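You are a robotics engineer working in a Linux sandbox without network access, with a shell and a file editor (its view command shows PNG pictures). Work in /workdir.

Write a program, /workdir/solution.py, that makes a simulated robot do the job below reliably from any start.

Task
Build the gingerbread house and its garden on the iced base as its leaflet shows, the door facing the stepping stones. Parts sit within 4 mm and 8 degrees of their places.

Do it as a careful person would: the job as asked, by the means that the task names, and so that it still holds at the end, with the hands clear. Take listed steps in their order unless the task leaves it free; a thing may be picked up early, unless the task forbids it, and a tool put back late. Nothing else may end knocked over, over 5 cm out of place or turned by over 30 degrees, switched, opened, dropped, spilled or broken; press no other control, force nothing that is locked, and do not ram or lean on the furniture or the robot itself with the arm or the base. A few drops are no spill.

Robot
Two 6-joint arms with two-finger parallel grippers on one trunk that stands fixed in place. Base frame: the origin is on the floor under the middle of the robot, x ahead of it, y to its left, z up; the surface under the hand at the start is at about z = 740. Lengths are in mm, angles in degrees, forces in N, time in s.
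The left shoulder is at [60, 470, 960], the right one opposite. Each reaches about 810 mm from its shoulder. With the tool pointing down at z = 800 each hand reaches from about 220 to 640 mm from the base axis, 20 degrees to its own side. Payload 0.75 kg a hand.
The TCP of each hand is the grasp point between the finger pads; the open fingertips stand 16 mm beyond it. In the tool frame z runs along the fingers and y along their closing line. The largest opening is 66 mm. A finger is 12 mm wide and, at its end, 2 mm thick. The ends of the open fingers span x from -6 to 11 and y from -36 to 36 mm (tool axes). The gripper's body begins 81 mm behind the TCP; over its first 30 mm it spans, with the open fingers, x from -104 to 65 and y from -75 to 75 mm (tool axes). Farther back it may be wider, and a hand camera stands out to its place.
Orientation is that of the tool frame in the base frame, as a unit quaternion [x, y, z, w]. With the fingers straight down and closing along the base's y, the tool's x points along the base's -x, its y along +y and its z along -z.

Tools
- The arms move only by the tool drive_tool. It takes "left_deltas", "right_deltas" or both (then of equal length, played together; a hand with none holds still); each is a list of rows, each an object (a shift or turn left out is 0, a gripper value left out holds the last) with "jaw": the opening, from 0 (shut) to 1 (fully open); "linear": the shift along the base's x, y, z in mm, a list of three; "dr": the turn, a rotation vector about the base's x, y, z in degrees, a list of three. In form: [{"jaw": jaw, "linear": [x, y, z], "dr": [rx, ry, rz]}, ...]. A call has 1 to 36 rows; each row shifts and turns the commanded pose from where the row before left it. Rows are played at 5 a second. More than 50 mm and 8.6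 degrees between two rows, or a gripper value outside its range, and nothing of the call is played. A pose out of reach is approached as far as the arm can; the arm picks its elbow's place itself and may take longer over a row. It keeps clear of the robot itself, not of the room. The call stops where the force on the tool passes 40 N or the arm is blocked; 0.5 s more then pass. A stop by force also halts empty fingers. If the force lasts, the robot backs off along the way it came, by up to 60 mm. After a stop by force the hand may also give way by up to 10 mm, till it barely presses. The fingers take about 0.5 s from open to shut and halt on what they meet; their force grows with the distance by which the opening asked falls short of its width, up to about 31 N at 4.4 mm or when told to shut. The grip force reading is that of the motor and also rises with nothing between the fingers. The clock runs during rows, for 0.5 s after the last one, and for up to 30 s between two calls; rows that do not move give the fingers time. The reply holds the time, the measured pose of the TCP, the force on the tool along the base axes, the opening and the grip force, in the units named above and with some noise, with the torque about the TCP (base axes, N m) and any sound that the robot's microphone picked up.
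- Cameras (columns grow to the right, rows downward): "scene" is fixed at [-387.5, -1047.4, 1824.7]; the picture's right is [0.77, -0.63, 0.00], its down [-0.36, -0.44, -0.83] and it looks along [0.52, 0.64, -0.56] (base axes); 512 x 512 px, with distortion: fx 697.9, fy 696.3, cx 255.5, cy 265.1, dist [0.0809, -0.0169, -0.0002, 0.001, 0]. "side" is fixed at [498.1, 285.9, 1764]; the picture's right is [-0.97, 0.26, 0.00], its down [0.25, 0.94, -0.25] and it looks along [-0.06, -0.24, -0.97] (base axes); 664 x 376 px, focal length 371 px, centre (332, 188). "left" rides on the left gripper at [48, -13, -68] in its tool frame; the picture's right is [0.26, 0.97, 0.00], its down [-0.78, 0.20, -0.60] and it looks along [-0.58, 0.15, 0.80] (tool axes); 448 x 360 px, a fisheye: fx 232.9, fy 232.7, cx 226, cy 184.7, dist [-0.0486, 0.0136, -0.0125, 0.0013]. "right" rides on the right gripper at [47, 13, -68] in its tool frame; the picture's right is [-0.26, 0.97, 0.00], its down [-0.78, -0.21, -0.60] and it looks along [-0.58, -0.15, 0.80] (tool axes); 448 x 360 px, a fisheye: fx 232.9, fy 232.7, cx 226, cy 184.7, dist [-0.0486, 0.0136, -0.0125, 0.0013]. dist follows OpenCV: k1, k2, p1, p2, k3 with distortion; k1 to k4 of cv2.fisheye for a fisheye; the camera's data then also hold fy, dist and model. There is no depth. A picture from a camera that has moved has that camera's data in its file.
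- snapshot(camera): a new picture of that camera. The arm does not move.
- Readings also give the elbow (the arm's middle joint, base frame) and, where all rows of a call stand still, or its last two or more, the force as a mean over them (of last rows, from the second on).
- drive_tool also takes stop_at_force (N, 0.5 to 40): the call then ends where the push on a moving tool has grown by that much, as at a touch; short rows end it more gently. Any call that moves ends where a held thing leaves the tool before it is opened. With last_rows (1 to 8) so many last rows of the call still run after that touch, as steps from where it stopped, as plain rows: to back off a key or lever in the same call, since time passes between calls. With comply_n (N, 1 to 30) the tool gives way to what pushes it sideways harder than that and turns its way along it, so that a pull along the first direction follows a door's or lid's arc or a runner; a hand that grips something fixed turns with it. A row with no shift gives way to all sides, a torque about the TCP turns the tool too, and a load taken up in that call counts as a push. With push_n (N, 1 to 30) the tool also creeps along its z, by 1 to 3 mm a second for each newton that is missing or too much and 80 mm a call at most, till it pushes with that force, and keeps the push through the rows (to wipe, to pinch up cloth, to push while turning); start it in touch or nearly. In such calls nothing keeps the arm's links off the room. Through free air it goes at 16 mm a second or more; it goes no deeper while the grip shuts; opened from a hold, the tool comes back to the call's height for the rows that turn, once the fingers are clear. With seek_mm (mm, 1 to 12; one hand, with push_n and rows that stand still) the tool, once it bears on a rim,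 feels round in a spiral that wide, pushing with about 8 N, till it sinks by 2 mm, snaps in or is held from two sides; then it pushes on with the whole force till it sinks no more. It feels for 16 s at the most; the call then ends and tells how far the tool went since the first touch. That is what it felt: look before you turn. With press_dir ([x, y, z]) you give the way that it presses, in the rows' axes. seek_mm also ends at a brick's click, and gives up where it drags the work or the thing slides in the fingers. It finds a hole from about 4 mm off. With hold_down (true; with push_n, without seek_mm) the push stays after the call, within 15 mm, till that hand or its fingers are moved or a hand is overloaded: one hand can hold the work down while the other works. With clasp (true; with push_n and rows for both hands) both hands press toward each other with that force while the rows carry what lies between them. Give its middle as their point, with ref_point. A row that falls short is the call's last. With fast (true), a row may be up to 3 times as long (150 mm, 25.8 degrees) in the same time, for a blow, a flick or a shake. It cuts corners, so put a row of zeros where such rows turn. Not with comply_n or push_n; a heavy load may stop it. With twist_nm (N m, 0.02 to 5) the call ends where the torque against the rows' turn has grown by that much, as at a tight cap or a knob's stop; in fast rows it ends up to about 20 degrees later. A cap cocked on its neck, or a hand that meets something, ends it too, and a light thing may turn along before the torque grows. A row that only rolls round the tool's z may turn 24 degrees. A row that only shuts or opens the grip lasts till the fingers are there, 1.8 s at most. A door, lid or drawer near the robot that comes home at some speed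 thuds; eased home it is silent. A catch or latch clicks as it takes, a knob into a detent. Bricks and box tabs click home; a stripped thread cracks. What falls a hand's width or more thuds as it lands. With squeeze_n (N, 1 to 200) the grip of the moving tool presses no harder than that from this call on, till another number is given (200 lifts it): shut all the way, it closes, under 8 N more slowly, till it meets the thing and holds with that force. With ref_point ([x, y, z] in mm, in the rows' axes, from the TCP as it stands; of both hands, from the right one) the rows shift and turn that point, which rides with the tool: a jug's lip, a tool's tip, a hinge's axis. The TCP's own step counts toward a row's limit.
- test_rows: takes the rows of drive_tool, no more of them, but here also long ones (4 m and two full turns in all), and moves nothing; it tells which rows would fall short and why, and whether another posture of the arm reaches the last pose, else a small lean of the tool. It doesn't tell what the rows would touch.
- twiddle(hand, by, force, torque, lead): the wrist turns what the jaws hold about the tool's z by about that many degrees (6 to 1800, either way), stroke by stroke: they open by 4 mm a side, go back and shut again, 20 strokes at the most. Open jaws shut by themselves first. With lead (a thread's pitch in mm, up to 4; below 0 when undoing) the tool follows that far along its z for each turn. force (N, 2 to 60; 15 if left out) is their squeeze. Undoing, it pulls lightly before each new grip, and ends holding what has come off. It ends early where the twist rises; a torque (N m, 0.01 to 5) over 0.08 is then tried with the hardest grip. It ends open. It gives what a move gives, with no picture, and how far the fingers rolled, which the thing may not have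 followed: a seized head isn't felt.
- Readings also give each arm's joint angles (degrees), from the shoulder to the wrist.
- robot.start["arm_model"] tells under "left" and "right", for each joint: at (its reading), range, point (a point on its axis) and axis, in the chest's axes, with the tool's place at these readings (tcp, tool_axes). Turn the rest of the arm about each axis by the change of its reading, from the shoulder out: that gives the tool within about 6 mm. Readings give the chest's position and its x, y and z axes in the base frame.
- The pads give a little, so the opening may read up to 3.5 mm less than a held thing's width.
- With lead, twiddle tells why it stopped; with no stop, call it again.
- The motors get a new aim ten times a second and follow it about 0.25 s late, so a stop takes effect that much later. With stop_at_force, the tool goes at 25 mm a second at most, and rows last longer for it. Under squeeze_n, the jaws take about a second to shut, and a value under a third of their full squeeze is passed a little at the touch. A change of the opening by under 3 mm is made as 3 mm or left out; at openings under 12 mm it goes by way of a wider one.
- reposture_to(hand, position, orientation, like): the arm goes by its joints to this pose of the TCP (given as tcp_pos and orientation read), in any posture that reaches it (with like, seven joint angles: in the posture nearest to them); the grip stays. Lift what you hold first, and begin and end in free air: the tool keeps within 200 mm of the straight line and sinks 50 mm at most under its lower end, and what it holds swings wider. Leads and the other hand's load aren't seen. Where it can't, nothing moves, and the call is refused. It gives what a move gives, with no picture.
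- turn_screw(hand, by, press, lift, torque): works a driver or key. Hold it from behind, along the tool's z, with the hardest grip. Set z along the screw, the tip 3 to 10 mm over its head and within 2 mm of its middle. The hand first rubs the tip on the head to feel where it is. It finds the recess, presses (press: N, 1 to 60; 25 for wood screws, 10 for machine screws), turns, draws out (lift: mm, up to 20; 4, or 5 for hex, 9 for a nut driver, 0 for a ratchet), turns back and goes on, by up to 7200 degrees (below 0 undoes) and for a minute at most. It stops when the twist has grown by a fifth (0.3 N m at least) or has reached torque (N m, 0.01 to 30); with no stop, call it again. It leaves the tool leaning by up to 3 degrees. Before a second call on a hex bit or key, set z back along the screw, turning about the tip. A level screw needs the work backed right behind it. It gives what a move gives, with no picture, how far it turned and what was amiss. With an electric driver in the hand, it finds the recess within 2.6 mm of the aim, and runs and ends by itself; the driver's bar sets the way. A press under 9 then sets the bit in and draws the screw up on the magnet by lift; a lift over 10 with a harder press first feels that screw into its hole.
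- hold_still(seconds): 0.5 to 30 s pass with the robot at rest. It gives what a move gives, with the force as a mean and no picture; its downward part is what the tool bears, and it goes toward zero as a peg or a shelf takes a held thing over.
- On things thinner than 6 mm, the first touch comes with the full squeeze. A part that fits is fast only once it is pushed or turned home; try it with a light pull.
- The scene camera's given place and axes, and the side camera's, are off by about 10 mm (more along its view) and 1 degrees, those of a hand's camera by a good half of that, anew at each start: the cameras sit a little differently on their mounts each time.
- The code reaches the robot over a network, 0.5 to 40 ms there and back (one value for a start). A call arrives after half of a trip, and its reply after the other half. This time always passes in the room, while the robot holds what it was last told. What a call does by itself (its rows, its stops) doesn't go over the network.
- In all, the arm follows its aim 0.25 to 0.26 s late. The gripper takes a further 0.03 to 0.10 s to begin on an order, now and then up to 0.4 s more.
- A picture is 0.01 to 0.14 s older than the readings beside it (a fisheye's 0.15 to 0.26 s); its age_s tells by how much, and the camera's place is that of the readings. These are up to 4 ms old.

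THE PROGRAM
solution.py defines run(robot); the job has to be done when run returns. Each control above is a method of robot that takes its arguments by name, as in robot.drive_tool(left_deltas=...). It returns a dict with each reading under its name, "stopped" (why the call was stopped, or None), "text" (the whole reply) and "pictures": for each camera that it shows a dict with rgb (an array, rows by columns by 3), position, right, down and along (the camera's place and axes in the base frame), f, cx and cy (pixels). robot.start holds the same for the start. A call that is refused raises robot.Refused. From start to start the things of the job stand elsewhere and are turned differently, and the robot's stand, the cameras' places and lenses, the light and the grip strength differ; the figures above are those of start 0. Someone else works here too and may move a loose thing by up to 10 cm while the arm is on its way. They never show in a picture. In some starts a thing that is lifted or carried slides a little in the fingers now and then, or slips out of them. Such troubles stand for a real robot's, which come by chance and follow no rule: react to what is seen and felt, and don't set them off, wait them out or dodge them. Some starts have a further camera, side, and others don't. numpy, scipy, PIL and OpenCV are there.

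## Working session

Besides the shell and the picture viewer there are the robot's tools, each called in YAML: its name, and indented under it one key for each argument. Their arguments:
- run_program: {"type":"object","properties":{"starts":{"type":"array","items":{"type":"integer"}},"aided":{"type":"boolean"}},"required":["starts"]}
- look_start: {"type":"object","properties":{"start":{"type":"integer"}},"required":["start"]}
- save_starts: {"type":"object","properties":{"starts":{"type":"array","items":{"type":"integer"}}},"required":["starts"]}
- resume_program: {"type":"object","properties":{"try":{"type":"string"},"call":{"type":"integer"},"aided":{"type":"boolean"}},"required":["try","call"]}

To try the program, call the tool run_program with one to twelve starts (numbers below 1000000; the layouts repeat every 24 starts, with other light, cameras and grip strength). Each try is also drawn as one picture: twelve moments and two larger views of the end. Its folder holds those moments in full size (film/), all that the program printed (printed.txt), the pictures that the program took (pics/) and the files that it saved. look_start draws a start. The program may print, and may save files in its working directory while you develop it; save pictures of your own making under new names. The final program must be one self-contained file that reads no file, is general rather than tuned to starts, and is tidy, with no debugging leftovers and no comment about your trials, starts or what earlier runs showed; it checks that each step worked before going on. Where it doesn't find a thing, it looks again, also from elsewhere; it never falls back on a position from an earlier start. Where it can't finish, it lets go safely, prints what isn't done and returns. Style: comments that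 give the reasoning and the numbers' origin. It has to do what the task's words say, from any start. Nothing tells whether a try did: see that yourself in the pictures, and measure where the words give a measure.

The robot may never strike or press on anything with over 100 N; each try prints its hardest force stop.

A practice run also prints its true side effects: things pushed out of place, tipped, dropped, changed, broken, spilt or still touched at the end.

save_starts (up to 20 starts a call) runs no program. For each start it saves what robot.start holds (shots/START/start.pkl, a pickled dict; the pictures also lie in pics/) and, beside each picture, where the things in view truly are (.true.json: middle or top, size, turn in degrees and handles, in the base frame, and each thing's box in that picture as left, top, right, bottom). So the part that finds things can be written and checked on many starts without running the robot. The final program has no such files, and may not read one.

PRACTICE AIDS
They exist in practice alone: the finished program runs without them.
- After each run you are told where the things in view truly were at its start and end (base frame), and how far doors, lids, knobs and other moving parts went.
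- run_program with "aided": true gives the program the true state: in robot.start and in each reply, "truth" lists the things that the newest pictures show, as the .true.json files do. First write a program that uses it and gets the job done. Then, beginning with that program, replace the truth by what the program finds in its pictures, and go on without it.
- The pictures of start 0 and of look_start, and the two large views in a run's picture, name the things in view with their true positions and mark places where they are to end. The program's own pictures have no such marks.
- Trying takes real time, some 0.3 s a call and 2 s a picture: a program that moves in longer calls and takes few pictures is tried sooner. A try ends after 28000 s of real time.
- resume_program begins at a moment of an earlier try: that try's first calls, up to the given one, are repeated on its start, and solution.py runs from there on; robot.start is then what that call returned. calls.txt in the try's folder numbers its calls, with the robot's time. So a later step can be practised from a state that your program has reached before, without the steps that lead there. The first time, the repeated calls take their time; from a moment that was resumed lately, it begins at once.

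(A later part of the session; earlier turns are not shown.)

```bash
cd /workdir; cat src/f_arm.py src/g_bench.py src/h_calibrate.py
```

```text
# ---------------------------------------------------------------------------------------------
# One arm
# ---------------------------------------------------------------------------------------------

class Arm(Chain):
    """Drives the true tool pose: the joint readings plus `zero`, which calibration finds."""
    # Measured against the readings: a joint sticks till its order leads it by STICK degrees, and
    # gives way by one degree under STIFF N mm.
    STICK = np.array([0.1, 0.55, 0.3, 0.15, 0.18, 0.1])
    STIFF = np.array([750.0, 4600.0, 4000.0, 175.0, 650.0, 180.0])

    def __init__(self, robot, name):
        super().__init__(name)
        self.robot, self.name = robot, name
        self.zero, self.trim = np.zeros(6), np.zeros(6)
        self.load, self.hold = None, None   # the thing in the hand, and its pose in the tool frame
        self.width = 0.0   # of that thing, between the pads
        self.claim = None   # postures that the other arm has to keep out of
        self.read(robot.start)
        picture = robot.start['pictures'][name]
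        camera = shift(*picture['position'])
        camera[:3, :3] = Rotation.from_matrix(
            np.transpose([picture[axis] for axis in ('right', 'down', 'along')])).as_matrix()
        self.mount = self.given_mount = inverse(self.pose) @ camera
        self.home = shift(300, -300 * self.sign, 1000) @ aim(35 * self.sign)
        self.order, self.adrift = self.pose, True

    def read(self, reply):
        """The joint angles come rounded to 0.1 degrees; the tool's reading sharpens them."""
        q = np.delete(reply[f'{self.name}_joint angles'], 2)
        tool = shift(*reply[f'{self.name}_tcp_pos'])
        tool[:3, :3] = Rotation.from_quat(reply[f'{self.name}_orientation']).as_matrix()
        self.reading = q + np.linalg.lstsq(
            np.vstack([np.eye(6), self.jacobian(q)]),
            np.r_[np.zeros(6), difference(self.forward(q), tool)], rcond=None)[0]
        self.gap = reply[f'{self.name}_finger_gap']
        if self.load:
            self.load.pose = self.pose @ self.hold

    @property
    def q(self):
        return self.reading + self.zero

    @property
    def pose(self):
        return self.forward(self.q)

    def balls(self, q=None, gap=None, loaded=True):
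        """The hand, the forearm and the load as balls in the room, for one or many postures."""
        frames = self.links(self.q if q is None else q)
        hand = hand_balls(self.gap if gap is None else gap)
        if self.load and loaded:
            hand = np.vstack([hand, carried(self.hold, PART_BALLS[self.load.kind])])
        return np.concatenate([carried(frames[-1], hand), carried(frames[2], FOREARM_BALLS)], -2)

    def reserved(self):
        """The balls where the arm is, and where it has said that it is about to go."""
        postures = self.q if self.claim is None else np.vstack([self.q, self.claim])
        return self.balls(postures).reshape(-1, 4)

    def check_load(self):
        if self.load and self.gap < max(self.width - 6, 1.5):
            self.load = None
            raise Trouble(f'the {self.name} hand has lost its load')

    def take_up(self):
        """After a stop the commanded pose is unknown; an absolute move on the spot settles it."""
        try:
            self.read(self.robot.reposture_to(
                hand=self.name, position=self.order[:3, 3].tolist(),
                orientation=Rotation.from_matrix(self.order[:3, :3]).as_quat().tolist(),
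                like=np.insert(self.reading, 2, 0).tolist()))
            self.adrift = False
        except self.robot.Refused:
            pass   # too near the other hand: the feedback bridges the offset till next time

    def play(self, orders, gap=None, **options):
        """Send poses (as the robot reads them) as rows."""
        rows = []
        for order in orders:
            step, self.order = difference(self.order, order), order
            count = int(max(norm(step[:3]) / 49, norm(step[3:]) / 8.5)) + 1
            row = {'linear': (step[:3] / count).tolist(), 'dr': (step[3:] / count).tolist()}
            rows += [row if gap is None else {**row, 'jaw': min(gap / OPEN, 1.0)}] * count
        for first in range(0, len(rows), 36):
            reply = self.robot.drive_tool(**{f'{self.name}_deltas': rows[first:first + 36]},
                                          **options)
            self.read(reply)
            if reply['stopped']:
                self.order, self.adrift = self.forward(self.reading), True
            self.check_load()
            if reply['stopped']:
                raise Trouble(f'the {self.name} arm was stopped: {reply["stopped"]}')

    def order_for(self, q, lead=0.0):
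        """The order that holds the joints at q, where shoulder and elbow sag under the arm."""
        frames = self.links(q)
        levers = [norm(frames[-1][..., :2, 3] + 3 * frames[4][..., :2, 3]
                       - 4 * frames[k][..., :2, 3]) / 4 for k in (1, 2)]
        sag = np.multiply.outer(levers[0], [0, -0.002, 0, 0, 0, 0])
        sag += np.multiply.outer(levers[1], [0, 0, -0.0014, 0, 0, 0])
        return self.forward(q - self.zero + sag + self.trim + lead)

    def follow(self, path, gap=None):
        """Go through joint postures, one a row, leading each joint by its friction."""
        steps = np.diff(np.vstack([self.q, path]), axis=0)
        orders = list(self.order_for(path, self.STICK * np.tanh(steps / 0.08)))
        # The last row takes the lead off again, or the joints would creep on.
        self.play(orders + [orders[-1], self.order_for(path[-1])], gap)

    def straight(self, pose, pace):
        """Postures along the straight line to a pose, `pace` mm a row and slower at its end."""
        step = difference(self.pose, pose)
        rows = max(norm(step[:3]) / pace, norm(step[3:]) / min(pace, 7.0))
        return self.solve(np.array([moved(self.pose, step * share) for share in eased(rows)]))

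    def glide(self, pose, pace=10.0, gap=None):
        self.follow(self.straight(pose, pace), gap)

    def settle(self, pose, within=1.2):
        """Feed the remaining error back, a few times at most."""
        goal = self.solve(pose)
        for _ in range(4):
            error = difference(self.pose, pose)
            if norm(error[:3]) < within and norm(error[3:]) < 0.7 * within:
                return
            self.trim += 0.45 * np.clip(goal - self.q, -1, 1)
            self.follow(goal[None])

    def grip(self, gap, squeeze=200):
        self.play([self.order] * 3, gap, squeeze_n=squeeze)


def eased(rows):
    """Shares of a way that takes `rows` rows at full speed, with a soft start and a softer end."""
    speeds = np.r_[0.4, 0.75, np.ones(int(max(np.ceil(rows - 2.4), 0))), 0.7, 0.4, 0.15]
    speeds = speeds if rows > 1.2 else np.array([0.5, 0.5, 0.2])
    return np.cumsum(speeds) / speeds.sum()


# ---------------------------------------------------------------------------------------------
# The bench: what stands where, and how the arms get about without touching it
# ---------------------------------------------------------------------------------------------

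def ball_gaps(a, b):
    """The least gap between each cloud of balls in a and the one cloud b."""
    squares = (a[..., None, :3] ** 2).sum(-1) + (b[:, :3] ** 2).sum(-1) - 2 * a[..., :3] @ b[:, :3].T
    return (np.sqrt(np.maximum(squares, 0)) - a[..., 3:] - b[:, 3]).min((-1, -2))


def gap_to(balls, things):
    """The least gap between each cloud of balls and these things, as far as it is under 30 mm."""
    points, gaps = balls[..., :3], np.full(balls.shape[:-2], 30.0)
    low, high = points.reshape(-1, 3).min(0) - 70, points.reshape(-1, 3).max(0) + 70
    for thing in things:
        if norm(thing.centre - np.clip(thing.centre, low, high)) < norm(thing.size):
            gaps = np.minimum(gaps, (thing.distance(points) - balls[..., 3]).min(-1))
    return gaps


def from_side(way, weight=0.06):
    """A wish for Bench.look: to be seen from that direction."""
    return lambda ways, _: weight * angle_between(ways, way)


class Bench:
    ROOMY = 22.0   # the gap kept on free moves: the arm strays up to 10 mm from its path

    def __init__(self, robot):
        self.robot = robot
        self.arms = [Arm(robot, name) for name in ('left', 'right')]
        self.things = []
        self.base = self.rack = None
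        # Till the table is surveyed: keep over the tallest part, and short of a leaning leaflet.
        self.floor, self.far_end, self.left_end = TABLE + 115, 650.0, np.inf
        self.balance = {arm: np.ones(3, np.float32) for arm in self.arms}

    def other(self, arm):
        return self.arms[arm is self.arms[0]]

    def standing(self, *but):
        """The things that are in no hand."""
        loads = [arm.load for arm in self.arms]
        return [thing for thing in self.things if thing not in but and thing not in loads]

    def clearance(self, balls, things):
        """The least gap between each cloud of balls and the room with these things in it."""
        x, y, z = np.moveaxis(balls[..., :3], -1, 0)
        gaps = np.minimum(z - self.floor, np.maximum(x - 170, z - 835))   # the robot's platform
        gaps = np.minimum(gaps, np.hypot(x - 20, y) - 60)                 # and its post
        gaps = np.minimum(gaps, 0.9 * (self.far_end - x) + 0.42 * (z - TABLE))
        # To the left of the rack stands someone else's work, up to 80 mm high.
        beside = np.maximum(self.left_end - y, 310 - x)
        gaps = np.minimum(gaps, np.maximum(beside, z - TABLE - 80))
        return np.minimum((gaps - balls[..., 3]).min(-1), gap_to(balls, things))

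    def room_for(self, arm, q, gap=None, mind_other=True):
        """The gap that an arm would have in each posture, from the room and the other arm."""
        balls = arm.balls(q, gap)
        gaps = self.clearance(balls, self.standing())
        return np.minimum(gaps, ball_gaps(balls, self.other(arm).reserved())) if mind_other else gaps

    def way(self, arm, goal, gap):
        """Joint postures, one a row, that lead to the goal pose clear of everything, or None."""
        start, end = arm.q, arm.solve(goal)
        width = max(arm.gap, gap or 0)
        tight = np.minimum(self.room_for(arm, np.array([start, end]), width), self.ROOMY) - 2

        def detours():
            for first, last in ((0, 0), (50, 0), (0, 50), (50, 50), (110, 50), (50, 110),
                                (110, 110)):
                yield [arm.solve(arm.lifted(pose, height))
                       for pose, height in ((arm.pose, first), (goal, last)) if height]
            random = np.random.default_rng(0)
            for spread in np.linspace(0, 1, 24):
                ends = [arm.solve(arm.lifted(pose @ shift(z=-random.uniform(0, 60) * spread),
                                             random.uniform(20, 90))) for pose in (arm.pose, goal)]
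                middle = (ends[0] + ends[1]) / 2 + random.normal(size=6) * 25 * spread
                middle[:3] += (arm.solve(arm.home) - middle)[:3] * random.uniform(0.3, 1)
                yield [ends[0], np.clip(middle, JOINT_LOW, JOINT_HIGH), ends[1]]

        for corners in detours():
            corners = np.array([start, *corners, end])
            fine = np.vstack([np.linspace(a, b, int(np.abs(b - a).max() / 2) + 2)[:-1]
                              for a, b in zip(corners[:-1], corners[1:])] + [end])
            poses = arm.forward(fine)
            shifts = norm(np.diff(poses[:, :3, 3], axis=0))
            turns = np.degrees(norm(np.diff(poses[:, :3, :3], axis=0).reshape(-1, 9)) / np.sqrt(2))
            gone = np.r_[0, np.cumsum(np.maximum(shifts, 2 * turns))]
            needed = np.minimum(self.ROOMY, np.minimum(tight[0] + 0.15 * gone,
                                                       tight[1] + 0.15 * (gone[-1] - gone)))
            if all((self.room_for(arm, fine[k::5], width) >= needed[k::5]).all()
                   for k in (0, 2, 4) if k < len(fine)):
                rows = np.max([shifts / 44, turns / 7.6, np.abs(np.diff(fine, axis=0)).max(1) / 10],
                              axis=0)
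                rows = np.r_[0, np.cumsum(rows + 1e-6)]
                at = eased(rows[-1]) * rows[-1]
                return np.transpose([np.interp(at, rows, joint) for joint in fine.T])
        return None

    def travel(self, arm, goal, gap=None, shoo=True, must=True):
        """A free move. The other arm goes home first if it is in the way and may be shooed."""
        other = self.other(arm)
        if arm.adrift and self.room_for(arm, arm.q) > self.ROOMY:
            arm.take_up()
        crowded = shoo and ball_gaps(arm.balls(arm.solve(goal), gap), other.balls()) < self.ROOMY
        path = None if crowded else self.way(arm, goal, gap)
        if path is None and shoo and self.travel(other, other.home, shoo=False, must=False):
            path = self.way(arm, goal, gap)
        if path is not None:
            arm.trim *= 0.6   # what was learnt at one spot holds only in part at the next
            arm.follow(path, gap)
        elif must:
            raise Trouble(f'no free way for the {arm.name} arm')
        return path is not None

    def snap(self, arm):
        """A picture from where the arm stands. The still row first brings fresh readings."""
        arm.play([arm.order])
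        picture = self.robot.snapshot(camera=arm.name)['pictures'][arm.name]
        hands = np.vstack([arm.balls(loaded=False)[:2 * len(FINGER)],
                           self.other(arm).balls(loaded=False)])
        view = View(picture, arm.pose @ arm.mount, hands)
        view.balance = self.balance[arm]
        return view

    def look(self, spots, arms=None, distances=(170, 220, 280), wish=from_side(Z), but=(), shoo=True):
        """A picture of these points, from the best place that one of the empty hands can reach.

        `wish` adds a cost, in seconds of travel, for each way to the eye and its posture.
        """
        spots = np.reshape(spots, (-1, 3))
        distance, slope, bearing, roll = grid(distances, (5, 20, 35, 50, 65, 80), span(0, 330, 30),
                                              span(0, 330, 30))
        # The fingers fill the picture's lower half, so the middle goes 16 degrees above its axis.
        cameras = (shift(*spots.mean(0)) @ turn(2, bearing) @ turn(1, slope) @ shift(z=distance)
                   @ turn(0, 180) @ turn(2, roll) @ turn(0, -16))
        offers = []
        for arm in arms or [arm for arm in self.arms if not arm.load]:
            poses = cameras @ inverse(arm.mount)
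            index = np.flatnonzero(arm.slack(poses) > 5)
            q = arm.solve(poses[index])
            costs = np.abs(q - arm.q).max(1) / 45 + (distance[index] - distances[0]) / 25
            costs += wish(unit(cameras[index, :3, 3] - spots.mean(0)), q)
            offers += [(cost, i, self.arms.index(arm), poses[i], False)
                       for cost, i in zip(costs, index)]
        # Each offer is weighed roughly, then with what hides the points, then tried.
        heapq.heapify(offers)
        things, sight, tries = [t for t in self.things if t not in but], {}, 0
        while offers and tries < 14:
            cost, i, side, pose, weighed = heapq.heappop(offers)
            arm = self.arms[side]
            q, blockers = arm.solve(pose), self.other(arm).balls(loaded=False)
            if not weighed:
                if (side, i // 12) not in sight:
                    sight[side, i // 12] = in_sight(cameras[i, :3, 3], spots, blockers, things).mean()
                if sight[side, i // 12] > 0.15 and self.room_for(arm, q, OPEN, not shoo) > self.ROOMY:
                    crowded = ball_gaps(arm.balls(q, OPEN), blockers) < self.ROOMY
                    cost += 8 * (1 - sight[side, i // 12]) + 3 * crowded
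                    heapq.heappush(offers, (cost, i, side, pose, True))
            elif self.travel(arm, pose, OPEN, shoo, must=False):
                return self.snap(arm)
            else:
                tries += 1
        raise Trouble('no place to look from')


# ---------------------------------------------------------------------------------------------
# Calibration on the iced base
# ---------------------------------------------------------------------------------------------

class Calibration:
    """Finds each arm's joint offsets and camera mount from many views of the base.

    The task gives the tool as 2 to 6 degrees off its readings and a hand camera as some
    millimetres and half a degree off its mount; DOUBT shares that out over the twelve unknowns.
    """
    DOUBT = np.array([1.2, 0.5, 0.5, 2.5, 1.5, 2.5, 4.0, 4.0, 8.0, 0.6, 0.6, 0.6])
    SCATTER = np.array([0.3, 0.3, 0.3, 0.06, 0.06, 0.06])   # of a pose, due to the readings

    def __init__(self, arms):
        self.arms, self.sightings, self.values = arms, [], np.zeros(25)
        self.moves = [0]   # the sightings before which the base has been moved

    def add(self, arm, view, fit):
        """Take in one fit of the base, update the arms and return the base's pose."""
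        weights = np.linalg.cholesky(np.linalg.inv(
            np.linalg.inv(fit.information + 1e-3 * np.eye(6)) + np.diag(self.SCATTER ** 2))).T
        self.sightings.append((self.arms.index(arm), arm.reading, weights, fit.pose,
                               inverse(fit.pose) @ view.pose))
        worst, result = self.solve(self.moves)
        if worst > 6:   # someone has moved the base: find out when
            splits = [self.moves + [k] for k in range(self.moves[-1] + 1, len(self.sightings))]
            for moves in splits:
                trial = self.solve(moves)[1]
                if trial.cost < result.cost - 15:
                    result, self.moves = trial, moves
        self.values = result.x[:25]
        for each, values in zip(self.arms, self.values[:24].reshape(2, 12)):
            each.zero, each.mount = values[:6], each.given_mount @ nudge(values[6:])
        return flat(*result.x[-3:], TABLE + self.values[24])

    def base_moved(self):
        self.moves = sorted({*self.moves, len(self.sightings)})

    def solve(self, moves):
        side, readings, weights, rough, seen = (np.array(a) for a in zip(*self.sightings))
        stay = np.searchsorted(moves, np.arange(len(side)), 'right') - 1

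        def errors(values):
            cameras = np.zeros((len(side), 4, 4))
            for k, (arm, own) in enumerate(zip(self.arms, values[:24].reshape(2, 12))):
                cameras[side == k] = (arm.forward(readings[side == k] + own[:6])
                                      @ arm.given_mount @ nudge(own[6:]))
            places = flat(*values[25:].reshape(-1, 3)[stay].T, TABLE + values[24])
            off = seen @ inverse(cameras) @ places
            turns = np.degrees(off[:, [2, 0, 1], [1, 2, 0]] - off[:, [1, 2, 0], [2, 0, 1]]) / 2
            misfit = np.einsum('nij,nj->ni', weights, np.c_[off[:, :3, 3], turns])
            return np.r_[values[:25] / np.r_[self.DOUBT, self.DOUBT, 1.0], misfit.ravel()]

        first = np.c_[rough[moves, :2, 3], yaw_of(rough[moves])]
        result = least_squares(errors, np.r_[self.values, first.ravel()], method='lm')
        return np.abs(result.fun).max(), result
```

```bash
cd /workdir; cat src/i_survey.py src/j_grasps.py
```

```text
# ---------------------------------------------------------------------------------------------
# Finding things
# ---------------------------------------------------------------------------------------------

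class Surveyor(Bench):
    """The bench, with the means to find out what stands where."""
    # Points to look at so that the pictures cover all of the table that the arms can reach.
    LOOKOUTS = [(500, -40), (290, -40), (660, -130), (660, -360), (470, -230), (480, -420),
                (280, -330), (280, 180), (430, 290), (610, 270)]

    def __init__(self, robot):
        super().__init__(robot)
        self.calibration = Calibration(self.arms)

    def base_in(self, view):
        """The base's pose in one view, free in all six ways: the camera's own errors go in too."""
        others = self.standing(self.base) + [arm.load for arm in self.arms if arm.load]
        if self.base:
            fit = Fit('base', self.base.pose, [view], [4, 4, 3, 1, 1, 1.5], others)
            if fit.match > 0.75 and fit.count > 60:
                return fit
        fits = [Fit('base', pose, [view], [8, 8, 12, 4, 4, 2])
                for pose in sweep('base', flat(0, 0, 0), [view])]
        fits = [fit for fit in fits if fit.match > 0.7 and fit.count > 90]
        return max(fits, key=lambda fit: fit.match * fit.count, default=None)

    def calibrate(self, rounds):
        """Look at the base from postures as unlike each other as may be."""
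        for arm in self.arms:
            seen, lookouts = [], itertools.cycle([(520, -30), (480, 90), (520, -130), (360, 0)])

            def unlike(ways, q):
                apart = [norm((q - earlier) * [1.5, 1.5, 1, 1, 1, 0.5]) for earlier in seen]
                steep = angle_between(ways, Z)
                return np.maximum(steep - 35, 0) / 4 - (np.min(apart, 0) / 12 if seen else 0)

            fit = self.base
            for _ in range(rounds + 5):
                spot = np.r_[self.base.centre[:2] if fit else next(lookouts), TABLE + BASE_TOP + 1]
                view = self.look(spot, [arm], (215, 260, 340) if fit else (300, 380), unlike)
                fit = self.base_in(view)
                if fit:
                    seen.append(arm.q)
                    self.place_base(self.calibration.add(arm, view, fit))
                    self.weigh_colours(arm, view, fit)
                if len(seen) == rounds:
                    break
            else:
                raise Trouble('the iced base was not found')

    def weigh_colours(self, arm, view, fit):
        """The icing is white: it tells the camera's colour cast."""
        x, y = grid(span(-120, 120, 12), span(-84, 84, 12))
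        points = apply(fit.pose, np.c_[x, y, 0 * x + BASE_TOP])
        pixels = view.project(points[view.shows(points, self.standing(self.base))])
        rgb = sample(view.rgb, pixels[None])[0]
        rgb = rgb[(rgb.max(1) < 250) & (rgb[:, 2] > np.median(rgb[:, 2]) - 15)]
        if len(rgb) > 20:
            self.balance[arm] = (self.balance[arm] + np.median(rgb[:, 1:2] / rgb, axis=0)) / 2

    def place_base(self, pose):
        if not self.base:
            self.base = Thing('base', pose)
            self.things.append(self.base)
        for thing in self.things:
            if thing.seat is not None:
                thing.pose = pose @ thing.seat
        self.base.pose = pose

    def fit(self, kind, guess, views, but=(), loose=1.0):
        """Fit a thing that rests on something: it slides and turns more than it tips or rises."""
        pivot, spread = shift(*Thing(kind, guess).centre), [3, 3, 1, 1.5, 1.5, 3]
        if kind in PLATES and guess[2, 2] > 0.9:   # in a slot
            pivot, spread = guess, [3, 1, 0.7, 3, 1, 1.5]
        elif kind == 'lollipop':
            pivot, spread = shift(*guess[:3, 3]), [3, 3, 2, 6, 6, 6]
        elif kind not in RESTS:
            spread = [3, 3, 0.2, 0.03, 0.03, 2]
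        others = [thing for thing in self.things if thing not in but]
        return Fit(kind, guess, views, loose * np.array(spread), others, pivot)

    def survey(self):
        """Find the kit's holders and all its parts."""
        views = self.overview()
        guesses = flat(*grid(span(730, 930, 4), span(-150, 250, 4)), 0)   # it faces the robot
        self.add('leaflet', guesses[[agreements('leaflet', guesses, views, 3).argmax()]], views)
        rough = sweep('rack', flat(0, 0, 0), views, self.things, 1)[0]
        inward = rough[:3, 0] * -np.sign(rough[0, 0])
        views += [self.look(rough[:3, 3] - depth * inward + 50 * Z, distances=(200, 240, 280),
                            wish=from_side(Z + lean * inward, 0.4))
                  for depth, lean in ((-110, 1.1), (-60, 0.6), (20, 0.6), (100, 0.6))]
        # One slot looks like the next, so only the rack's ends tell where its middle is.
        self.rack = self.add('rack', rough @ shift(span(-82, 82, 41)), views[-4:])
        self.far_end, self.left_end = np.inf, self.rack.centre[1] + 125
        self.add('block', sweep('block', flat(0, 0, 0), views, self.things, 3,
                                self.resting_on(False, 30)), views)
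        missing = [kind for kind, _ in PARTS]
        for fit in self.racked(PLATES, views):
            if fit.thing.kind in missing and self.vacant(fit.thing):
                missing.remove(fit.thing.kind)
                self.things.append(fit.thing)
        for kind in sorted(missing, key=lambda kind: kind == 'stem'):   # the faintest comes last
            self.things.append(Thing(kind, self.search(kind, views)))
        self.floor = TABLE

    def overview(self):
        return [self.look([*spot, TABLE + 20], distances=(260, 300, 340)) for spot in self.LOOKOUTS]

    def add(self, kind, guesses, views):
        fits = [self.fit(kind, guess, views) for guess in guesses]
        if not fits or max(fit.match for fit in fits) < 0.25:
            raise Trouble(f'the {kind} was not found')
        self.things.append(max(fits, key=lambda fit: fit.match).thing)
        return self.things[-1]

    def resting_on(self, holder, margin=4.0):
        """Tells where something can lie: on the bare table, or else on a holder's bare top."""
        def allowed(ground):
            low, high = (ground * [1, 1, 0] + (TABLE + height) * Z for height in (3, 24))
            if holder:
                taken = [t.distance(high, margin) < margin for t in self.things if t.kind in RESTS]
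                return ~np.any(taken, axis=0) & np.any(
                    [t.distance(low, 0.1) <= 0 for t in self.things if t.kind in HOLDERS], axis=0)
            return np.all([t.distance(low, margin) >= margin for t in self.things]
                          + [ground[..., 1] < self.left_end], axis=0)
        return allowed

    def racked(self, kinds, views):
        """Fits of plates that stand in the rack's slots, best first."""
        views, fits = sorted(views, key=lambda view: norm(view.eye - self.rack.centre))[:5], []
        for kind, slot in itertools.product(kinds, RACK_SLOTS):
            room = 100 - SOLIDS[kind][0].size[0]
            places, leans = grid(span(-room, room, 2.5), (-6, 0, 6))
            poses = self.rack.pose @ flat(slot, places, 90, 5) @ turn(0, leans)
            scores = agreements(kind, poses, views, 2)
            while scores.max() > 12:
                best = scores.argmax()
                scores[np.abs(places - places[best]) < (105 - room) * 1.2] = 0
                fits.append(self.fit(kind, poses[best], views))
        # A third of the samples find some edge by chance; what counts is how many more do.
        return sorted((fit for fit in fits if fit.match > 0.35),
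                      key=lambda fit: (0.35 - fit.match) * fit.count)

    def lying(self, kind, views):
        """Batches of poses at which a part may lie, the likeliest ways of lying first."""
        for holder in (True, False) if kind in ('cap', 'candy stick') else (False, True):
            level, allowed = TABLE + 19 * holder, self.resting_on(holder)
            for rest in RESTS[kind]:
                yield sweep(kind, raised(rest, level), views, self.things, 4, allowed)
            if kind == 'lollipop':   # over an edge or leaning in the block's hole: go by its ball
                for height, lean in [(BALL_RADIUS, 75)] + [(30, 25)] * holder:
                    for ball in sweep(kind, shift(z=level + height), views, self.things, 1,
                                      allowed):
                        yield ball @ turn(2, span(0, 340, 20)) @ turn(0, lean)

    def search(self, kind, views):
        """The pose of a part of this kind that is not among the known things."""
        def nearest(spot):
            return [view for view in sorted(views, key=lambda view: norm(view.eye - spot))
                    if view.shows(spot[None])[0]][:3]

        batches = ([self.fit(kind, guess, nearest(Thing(kind, guess).centre)) for guess in batch]
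                   for batch in self.lying(kind, views))
        for fits in itertools.chain([self.racked([kind], views)] if kind in PLATES else [], batches):
            fits = [fit for fit in fits if fit.match > 0.3 and self.vacant(fit.thing)]
            for fit in sorted(fits, key=lambda fit: -fit.match)[:2]:
                fit = self.confirm(fit)
                if fit:
                    return fit.pose
        raise Trouble(f'a {kind} was not found')

    def vacant(self, part):
        """Whether a part can be there without passing through a known one."""
        points = apply(part.pose, PART_BALLS[part.kind][:, :3])
        return all((thing.distance(points) < 2.0).mean() < 0.2 for thing in self.things
                   if thing.kind not in HOLDERS)

    def confirm(self, fit):
        """Bear a fit out by a close look."""
        try:
            view = self.look(fit.thing.centre)
        except Trouble:
            return None
        fit = self.fit(fit.thing.kind, fit.pose, [view] + fit.views[:1])
        return fit if fit.match > 0.45 else None


# ---------------------------------------------------------------------------------------------
# The ways to hold each kind
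# ---------------------------------------------------------------------------------------------

# The turns that leave a part looking the same.
SPINS = turn(2, span(0, 345, 15))
SYMMETRY = {kind: turn(2, [0, 180]) for kind in PLATES}
SYMMETRY.update({'roof': shift()[None], 'lollipop': SPINS, 'stem': SPINS, 'cap': SPINS,
                 'candy stick': np.vstack([SPINS, SPINS @ turn(0, 180)])})


def fingertips(past=0.0):
    """Turns a frame into a tool pose whose fingertips reach `past` beyond that frame's origin."""
    return shift(-TIP_X, 0, np.asarray(past) - TIP_Z)


class Grasps:
    """Tool poses in a part's frame, with the part's width there and a cost for a poor hold.

    Each stands for all that its part's symmetry makes of it, as the hand cannot tell those apart.
    """

    def __init__(self, kind, *sets):
        tools, widths, costs = (np.concatenate(column) for column in zip(*sets))
        balls = carried(tools, hand_balls(widths + 6))
        free = (Thing(kind, shift()).distance(balls[..., :3], 20) - balls[..., 3]).min(-1) > 0.5
        self.kind, self.tools, self.widths, self.costs = kind, tools[free], widths[free], costs[free]

    def around(self, pose):
        """The tool poses at a part, by grasp and by symmetry."""
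        return pose @ SYMMETRY[self.kind] @ self.tools[:, None]


def by_faces(solid):
    """A plate between the pads, from any side. Off its middle, a push turns it in the grip."""
    step = max(solid.size[0] / 4, 6.5)
    tilts = np.r_[span(-60, 60, 10), span(80, 280, 20)]
    x, z, tilt, roll = grid(step * np.arange(4), span(6, 2 * solid.size[2], 0.8 * step), tilts,
                            (0, 180))
    tools = shift(x, 0, z) @ aim(0, tilt, roll) @ fingertips()
    across, back = grid((-4, 0, 4), (1, 5, 9, 13, 17))
    pad = apply(tools, np.c_[TIP_X + across, 0 * back, TIP_Z - back])
    inside = solid.planar(pad[..., 0], pad[..., 2]) < 0
    cover, root = inside.mean(1), apply(tools, [TIP_X, 0, TIP_Z - 30])
    keep = (cover > 0.55) & (inside[:, back < 6].mean(1) > 0.8)
    keep &= solid.planar(root[:, 0], root[:, 2]) > -3   # no deeper than the hand backs off
    costs = 4 * (1 - cover) + np.abs(pad[..., 0].mean(1)) / 12
    return tools[keep], np.full(keep.sum(), solid.thick), costs[keep]


def by_rim(solid):
    """A plate that has fallen flat, between two places on its rim that face each other."""
    points, normals = along(np.vstack([solid.outline, solid.outline[:1]]), 6)
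    i, j = np.nonzero(norm(points[:, None] - points) > 0)
    line = points[i] - points[j]
    slant = np.maximum(angle_between(line, normals[i]), angle_between(-line, normals[j]))
    middle = (points[i] + points[j]) / 2
    costs = 6 + slant / 6 + norm(middle - solid.centre[::2]) / 10
    good = np.flatnonzero((slant < 24) & (norm(line) < OPEN - 5) & (middle[:, 0] >= 0)
                          & (solid.planar(*middle.T) < -2))
    pick, tilt = grid(good[np.argsort(costs[good])[:40]], (-30, -15, 0, 15, 30))
    past = solid.thick / 2 - 1 - TIP_HALF * np.abs(np.sin(np.radians(tilt)))
    frames = shift(middle[pick, 0], 0, middle[pick, 1]) @ turn(0, 90)
    tools = frames @ aim(heading(line[pick]) - 90, tilt) @ fingertips(past)
    return (np.vstack([tools, tools @ shift(2 * TIP_X) @ turn(2, 180)]),
            np.tile(norm(line[pick]), 2), np.tile(costs[pick], 2))


def about_axis(width, heights, pasts, tilts, bearings=(0,), rolls=(0, 180)):
    """A round part, at these heights on its axis. The farther past that, the safer the hold."""
    height, past, bearing, tilt, roll = grid(heights, pasts, bearings, tilts, rolls)
    tools = shift(z=height) @ aim(bearing, tilt, roll) @ fingertips(past)
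    return tools, np.full(len(tools), width), 0.4 * (max(pasts) - past) + 0.02 * np.abs(height)


GRASPS = {kind: Grasps(kind, by_faces(SOLIDS[kind][0]), by_rim(SOLIDS[kind][0])) for kind in PLATES}
GRASPS.update({kind: Grasps(kind, about_axis(*how)) for kind, how in {
    'roof': (18.6, [16], [2, 5], [0, 10, 20, *span(30, 54, 4)], span(0, 345, 15)),
    'candy stick': (9.0, [0, -22], [1, 2.5, 4], span(40, 140, 10)),
    'lollipop': (23.0, [0], [4], span(0, 110, 5), [0], span(0, 345, 15)),
    'stem': (17.0, [18, 22], [3, 6], span(0, 130, 5)),
    'cap': (28.0, [5], [1, 2, 3], [*span(0, 50, 5), *span(130, 180, 10)])}.items()})
```

```bash
cd /workdir; cat src/k_plan.py
```

```text
# ---------------------------------------------------------------------------------------------
# Planning: which hand takes a part and how, and where the holders must stand for that
# ---------------------------------------------------------------------------------------------
# Costs are in rough units of risk; an endless cost means that it cannot be done.

BACK = 42.0   # the hand comes and goes along its fingers from this far
HAND_OVER, RELAY = 6.0, 9.0
# How high over its seat a part can first catch on something: the depth of the slots and holes,
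# the height of the walls and of the footed trees, the gables' hooks, the stem's pin.
ENTRY = {kind: SLOT_DEPTH for kind in RESTS}
ENTRY.update({'window gable': 51.0, 'door gable': 51.0, 'pointed tree': 57.0, 'cap': 9.6,
              'roof': 5.0, 'candy stick': 5.0})


def strain(arm, tools, rise=25.0):
    """The cost of working at tool poses, by how near the joints come to their limits."""
    costs = np.full(tools.shape[:-2], np.inf)
    steep = tools[..., 2, 2] < -0.4   # any flatter and the wrist would touch the table
    tools = tools[steep]
    slack = np.min([arm.slack(poses) for poses in
                    (tools, tools @ shift(z=-BACK), raised(tools, rise))], axis=0)
    costs[steep] = np.where(slack > 0, 7 * np.exp(-slack / 12) + 2 + 2 * tools[:, 2, 2], np.inf)
    return costs


def crowding(tools, widths, things, clearance=gap_to):
    """The cost of working at tool poses, by how near the slightly opened hand comes to things.

    Fingertips may all but touch what a part lies on; the hand's body keeps 6 mm more.
    """
    balls = carried(tools, hand_balls(widths + 7))
    balls[..., -len(BODY):, 3] += 6
    gaps = clearance(balls, things) if len(tools) else np.zeros(0)
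    return np.where(gaps > 0.3, 4 * np.exp(-gaps / 2.5), np.inf)


def best_pass(held, width, grasps, costs, able=True):
    """The cheapest grasp for the other hand that keeps clear of a hand at `held` on the part."""
    tools = grasps.around(shift())
    able = able & (angle_between(tools[..., :3, 2], held[:3, 2]) > 55)
    costs = np.where(able, costs[:, None], np.inf)
    giver = carried(held, hand_balls(width + 16))
    giver[-len(BODY):, 3] += 8
    order = np.argsort(costs, axis=None)[:min(np.isfinite(costs).sum(), 600)]
    for batch in np.array_split(order, len(order) // 40 + 1) if len(order) else []:
        rows, columns = np.unravel_index(batch, costs.shape)
        gaps = ball_gaps(carried(tools[rows, columns], hand_balls(grasps.widths[rows] + 16)), giver)
        total = np.where(gaps > 3.5, costs[rows, columns] + 4 * np.exp(-gaps / 5), np.inf)
        if np.isfinite(total.min()):
            row, column = rows[total.argmin()], columns[total.argmin()]
            return total.min(), tools[row, column], grasps.widths[row]
    return np.inf, None, None


def swept(holder, step):
    """Points on a holder's rim all along a shift."""
    x, y = SOLIDS[holder.kind][0].size[:2]
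    rim = along(np.array([(x, -y), (x, y), (-x, y), (-x, -y), (x, -y)]), 12)[0]
    rim = np.vstack([rim, np.transpose(grid((-x, x), (-y, y)))])
    rim = apply(holder.pose, np.insert(rim, 2, 3, axis=1))
    return rim + np.linspace(0, 1, int(norm(step) / 12) + 2)[:, None, None] * step


class Planner(Surveyor):
    def __init__(self, robot):
        super().__init__(robot)
        self.seatings = self.ways_to_seat()

    @staticmethod
    def ways_to_seat():
        """For each part of the leaflet: its grasps, in the base's frame, that the rest leaves free."""
        built, seatings = [Thing('base', shift())], []
        for kind, seat in PARTS:
            grasps = GRASPS[kind]
            tools = grasps.around(seat)
            rows, columns = np.nonzero(tools[..., 2, 2] < -0.55)
            costs = crowding(tools[rows, columns], grasps.widths[rows], built) + grasps.costs[rows]
            keep = np.flatnonzero(costs < costs.min() + 4)
            keep = np.random.default_rng(0).permutation(keep)[:220]   # a sample tells enough
            seatings.append((rows[keep], tools[rows, columns][keep], costs[keep]))
            built.append(Thing(kind, seat))
        return seatings

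    def loose(self, kind):
        return [thing for thing in self.standing() if thing.kind == kind and thing.seat is None]

    def effort(self, arm, tools, widths, but, rise=25.0):
        """The cost for an arm to work at tool poses among all standing things but one."""
        costs = strain(arm, tools, rise)
        able = np.isfinite(costs)
        costs[able] += crowding(tools[able], np.broadcast_to(widths, able.shape)[able],
                                self.standing(but), self.clearance)
        return costs

    def offers(self, arm, kind, pose, but=None, rise=25.0, extra=0.0):
        """The costs, by grasp and symmetry, for an arm to hold a part at a pose."""
        grasps = GRASPS[kind]
        costs = np.outer(grasps.costs + extra, np.ones(len(SYMMETRY[kind])))
        rows = np.isfinite(costs[:, 0])
        costs[rows] += self.effort(arm, grasps.around(pose)[rows], grasps.widths[rows, None], but,
                                   rise)
        return costs

    def seat_costs(self, kind, seat):
        """For each arm, the cost of seating a part with each grasp."""
        return {arm: self.offers(arm, kind, self.base.pose @ seat, rise=ENTRY[kind] + 25).min(1)
                for arm in self.arms}

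    def plan_pick(self, things, seat_costs):
        """The cheapest way to get one of these parts on its way: (thing, arm, grasp, width)."""
        best = (np.inf, None)
        for thing, arm in itertools.product(things, self.arms):
            grasps, costs = GRASPS[thing.kind], self.offers(arm, thing.kind, thing.pose, thing)
            tools = grasps.around(shift())[np.arange(len(costs)), costs.argmin(1)]
            costs, passed = costs.min(1), seat_costs[self.other(arm)]
            least = min(each.min() for each in seat_costs.values())
            totals = costs + np.minimum(seat_costs[arm], least + 25)   # or by some detour
            for row in np.argsort(costs)[:160] if thing.kind in PLATES else []:
                if costs[row] + HAND_OVER + passed.min() >= min(totals.min(), best[0]):
                    break
                totals[row] = min(totals[row], costs[row] + HAND_OVER
                                  + best_pass(tools[row], grasps.widths[row], grasps, passed)[0])
            row = totals.argmin()
            if totals[row] < best[0]:
                best = totals[row], (thing, arm, tools[row], grasps.widths[row])
        return best[1]

    def plan_seating(self, arm, pose):
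        """The cost of putting the load down at a pose, and the like pose that suits its hold best."""
        poses = pose @ SYMMETRY[arm.load.kind]
        costs = self.effort(arm, poses @ inverse(arm.hold), arm.width, None,
                            ENTRY[arm.load.kind] + 15)
        return costs.min(), poses[costs.argmin()]

    def plan_pass(self, arm, seat_costs, taker_only=False):
        """The other hand's grasp on the load: one that seats it, or else lets it be passed back."""
        grasps, held, taker = GRASPS[arm.load.kind], inverse(arm.hold), self.other(arm)
        able = True
        if taker_only:   # the load stays where it is
            tools = grasps.around(arm.load.pose)
            able = np.minimum(taker.slack(tools), taker.slack(tools @ shift(z=-BACK - 15))) > 0
        _, tool, width = best_pass(held, arm.width, grasps, seat_costs[taker], able)
        costs = grasps.costs.copy()
        for _ in range(40 if tool is None else 0):
            _, tool, width = best_pass(held, arm.width, grasps, costs, able)
            if tool is None or best_pass(tool, width, grasps, seat_costs[arm])[1] is not None:
                break
            like = angle_between(grasps.around(shift())[..., :3, 2], tool[:3, 2]).min(1) < 5
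            costs[like] = np.inf
        if tool is None:
            raise Trouble(f'the {arm.load.kind} cannot be passed on')
        return tool, width

    def plan_meeting(self, arm, grasp, width):
        """Where a hand holds its load out for the other's grasp: low, and not over the house."""
        taker = self.other(arm)
        x, y, z, bearing, tilt, roll = grid((270, 350, 430, 510), span(-180, 180, 90), (880, 940),
                                            span(15, 105, 30), (30, 50, 70, 90), span(0, 330, 30))
        gives = shift(x, y, z) @ aim(arm.sign * bearing, tilt, roll)
        takes = gives @ arm.hold @ grasp
        slack = np.min([each.slack(poses @ shift(z=-back)) for back in (0, BACK + 15)
                        for each, poses in ((arm, gives), (taker, takes))], axis=0)
        costs = 7 * np.exp(-slack / 12) + (z - 880) / 60
        costs += 3 * (self.base.distance(np.c_[x, y, 0 * z + TABLE + 9], 30) < 30)
        costs += np.abs(arm.solve(gives) - arm.q).max(1) / 90
        for i in np.argsort(np.where(slack > 3, costs, np.inf))[:min((slack > 3).sum(), 400)]:
            giving = arm.balls(arm.solve(gives[i]))
            taking = taker.balls(taker.solve(takes[i] @ shift(z=[0, -BACK - 15])), width + 16)
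            forearms = len(FOREARM_BALLS)
            if min(self.clearance(giving, self.standing()),
                   self.clearance(taking, self.standing()).min(),
                   ball_gaps(taking[:, -forearms:], giving).min(),
                   ball_gaps(taking, giving[-forearms:]).min()) > self.ROOMY + 5:
                return gives[i]
        raise Trouble('the hands have nowhere to meet')

    def plan_put_down(self, arm, seat_costs=None, keep_off=()):
        """A free spot for the load, from where it can be taken to its seat (if costs are given)."""
        load = arm.load
        x, y = grid(span(220, 670, 30), span(-330, 480, 30))
        spots = np.c_[x, y, 0 * x + TABLE + 8]
        margin = (norm(load.size[:2]) if load.kind == 'roof' else norm(load.size)) + 20
        free = np.all([thing.distance(spots, margin) >= margin
                       for thing in self.standing() + list(keep_off)], axis=0)
        spots = spots[free & (y < self.left_end - margin)]
        takers = [each for each in self.arms if seat_costs and np.isfinite(seat_costs[each]).any()]
        far = [norm(spots - each.shoulder) for each in self.arms]
        remote = np.maximum(far[self.arms.index(arm)], np.min(
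            [far[self.arms.index(each)] for each in takers or [arm]], axis=0))
        offers = []
        for spot in spots[np.argsort(np.abs(remote - 520))][:40]:
            for rest, yaw in itertools.product(RESTS[load.kind], span(0, 330, 30)):
                cost, pose = self.plan_seating(arm, flat(*spot[:2], yaw) @ rest)
                if np.isfinite(cost) and takers:
                    cost += min(self.offers(each, load.kind, pose, extra=seat_costs[each]).min()
                                for each in takers)
                if np.isfinite(cost):
                    offers.append((cost + 3 * (rest is not RESTS[load.kind][0]), pose))
            if len(offers) > 25:
                break
        if not offers:
            raise Trouble(f'no free spot for the {load.kind}')
        return min(offers, key=lambda offer: offer[0])[1]

    def riders(self, holder):
        """The things that stand in or lie on a holder."""
        return [thing for thing in self.standing(holder) if thing.kind in RESTS
                and holder.distance(np.r_[thing.centre[:2], TABLE + 9][None], 1)[0] <= 0
                and thing.centre[2] > TABLE + 18]

    def in_the_way(self, holder, step, others):
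        """The things that a holder would come too near on a shift."""
        rim, hits = swept(holder, step), []
        for thing in others:
            gaps = thing.distance(np.vstack([rim, rim + 11 * Z]), 30).min(1)
            if gaps.min() < (min(14.0, gaps[0] - 1.5) if thing.kind not in RESTS else 22.0):
                hits.append(thing)
        return hits

    def plan_site(self, holder, costs_at, keep_off=()):
        """The best shift for a holder, and the loose things that must first leave its way."""
        x, y = grid(span(-300, 60, 20), span(-160, 160, 20))
        steps = np.c_[x, y, 0 * x]
        others = self.standing(holder, *self.riders(holder)) + list(keep_off)
        near, right, _ = swept(holder, 0 * Z)[0].min(0)
        # It stays clear of the robot's platform, of the table's end and of the work on the left.
        steps = steps[(x >= min(205 - near, 0)) & (y >= min(-330 - right, 0))
                      & (y <= max(self.left_end - 110 - holder.centre[1], 0))]
        hits = [self.in_the_way(holder, step, others) if norm(step) else [] for step in steps]
        able = [i for i, hit in enumerate(hits) if all(thing.kind in RESTS for thing in hit)]
        costs = costs_at(shift(*steps[able].T) @ holder.pose) + [
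            RELAY * len(hits[i]) + norm(steps[i]) / 40 + 5 * (norm(steps[i]) > 0) for i in able]
        return steps[able[costs.argmin()]], hits[able[costs.argmin()]]

    def rack_costs(self):
        """Gives the cost, for poses of the rack, of taking its plates out. Any miss costs 100."""
        ways = []
        for thing in self.riders(self.rack):
            costs = np.repeat(GRASPS[thing.kind].costs, len(SYMMETRY[thing.kind]))
            tools = GRASPS[thing.kind].around(thing.pose).reshape(-1, 4, 4)
            widths = np.repeat(GRASPS[thing.kind].widths, len(SYMMETRY[thing.kind]))
            steep = tools[:, 2, 2] < -0.6
            costs = costs[steep] + crowding(tools[steep], widths[steep], [self.rack])
            ways.append(inverse(self.rack.pose) @ tools[steep][costs < costs.min() + 1.5])
        return lambda poses: sum(
            np.minimum(strain(self.arms[0], poses[:, None] @ tools).min(1), 100) for tools in ways)

    def base_costs(self):
        """Gives the cost, for poses of the base, of building the rest. Any miss costs 100."""
        done = [thing.seat for thing in self.things if thing.seat is not None]
        jobs, left = [], {kind: itertools.cycle(self.loose(kind) or [None]) for kind in RESTS}
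        for (kind, seat), seating in zip(PARTS, self.seatings):
            if not any(norm(seat[:3, 3] - other[:3, 3]) < 1 for other in done):
                thing = next(left[kind])
                picks = [strain(arm, GRASPS[kind].around(thing.pose)).min(1) if thing else
                         np.zeros(len(GRASPS[kind].costs)) for arm in self.arms]
                detour = min(np.min(picks), 7) + (HAND_OVER if kind in PLATES else RELAY + 6)
                jobs.append((ENTRY[kind] + 25, seating, np.minimum(picks, detour)))

        def costs_at(poses):
            total = np.zeros(len(poses))
            for rise, (rows, tools, costs), picks in jobs:
                tools = poses[:, None] @ tools
                room = self.clearance(carried(tools, BODY[[0, 6, 9, 12]]), []) > 8
                total += np.min([np.where(room, strain(arm, tools, rise) + costs + pick[rows], 100)
                                 for arm, pick in zip(self.arms, picks)], axis=(0, 2)).clip(0, 100)
            return total
        return costs_at

    def plan_drag(self, holder, step):
        """The arm, and the pose in a free slot, with which to drag a holder by a step."""
        slots = SLOTS if holder is self.base else [(x, 0, 8.2, 186) for x in RACK_SLOTS]
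        top = SOLIDS[holder.kind][-1].half[-1, 1]
        tools = []
        for x, y, length, width in slots:
            reach = max(length, width) / 2 - 13
            place, tilt, roll = grid(np.linspace(-reach, reach, int(reach / 5) + 1),
                                     span(-45, 45, 15), (0, 180))
            tools.append(flat(x, y, 90 * (width > length), top) @ shift(place) @ aim(0, tilt, roll))
        tools = holder.pose @ np.vstack(tools)
        # Pulled off its middle, a holder swings round; pushed from behind, it swerves.
        lever = (tools[:, :3, 3] - holder.centre) @ np.transpose([unit(step), np.cross(Z, unit(step))])
        costs = np.abs(lever[:, 1]) / 6 + np.maximum(-lever[:, 0], 0) / 12
        tools, others = tools @ fingertips(), self.standing(holder)
        costs += crowding(raised(tools, -3), np.zeros(len(tools)), others, self.clearance)
        costs += crowding(moved(tools, step), np.zeros(len(tools)),
                          self.standing(holder, *self.riders(holder)), self.clearance)
        costs = np.array([costs + strain(arm, tools) + strain(arm, moved(tools, step))
                          for arm in self.arms])
        if not np.isfinite(costs.min()):
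            raise Trouble(f'no slot of the {holder.kind} is in reach')
        side, best = np.unravel_index(costs.argmin(), costs.shape)
        return self.arms[side], tools[best]
```

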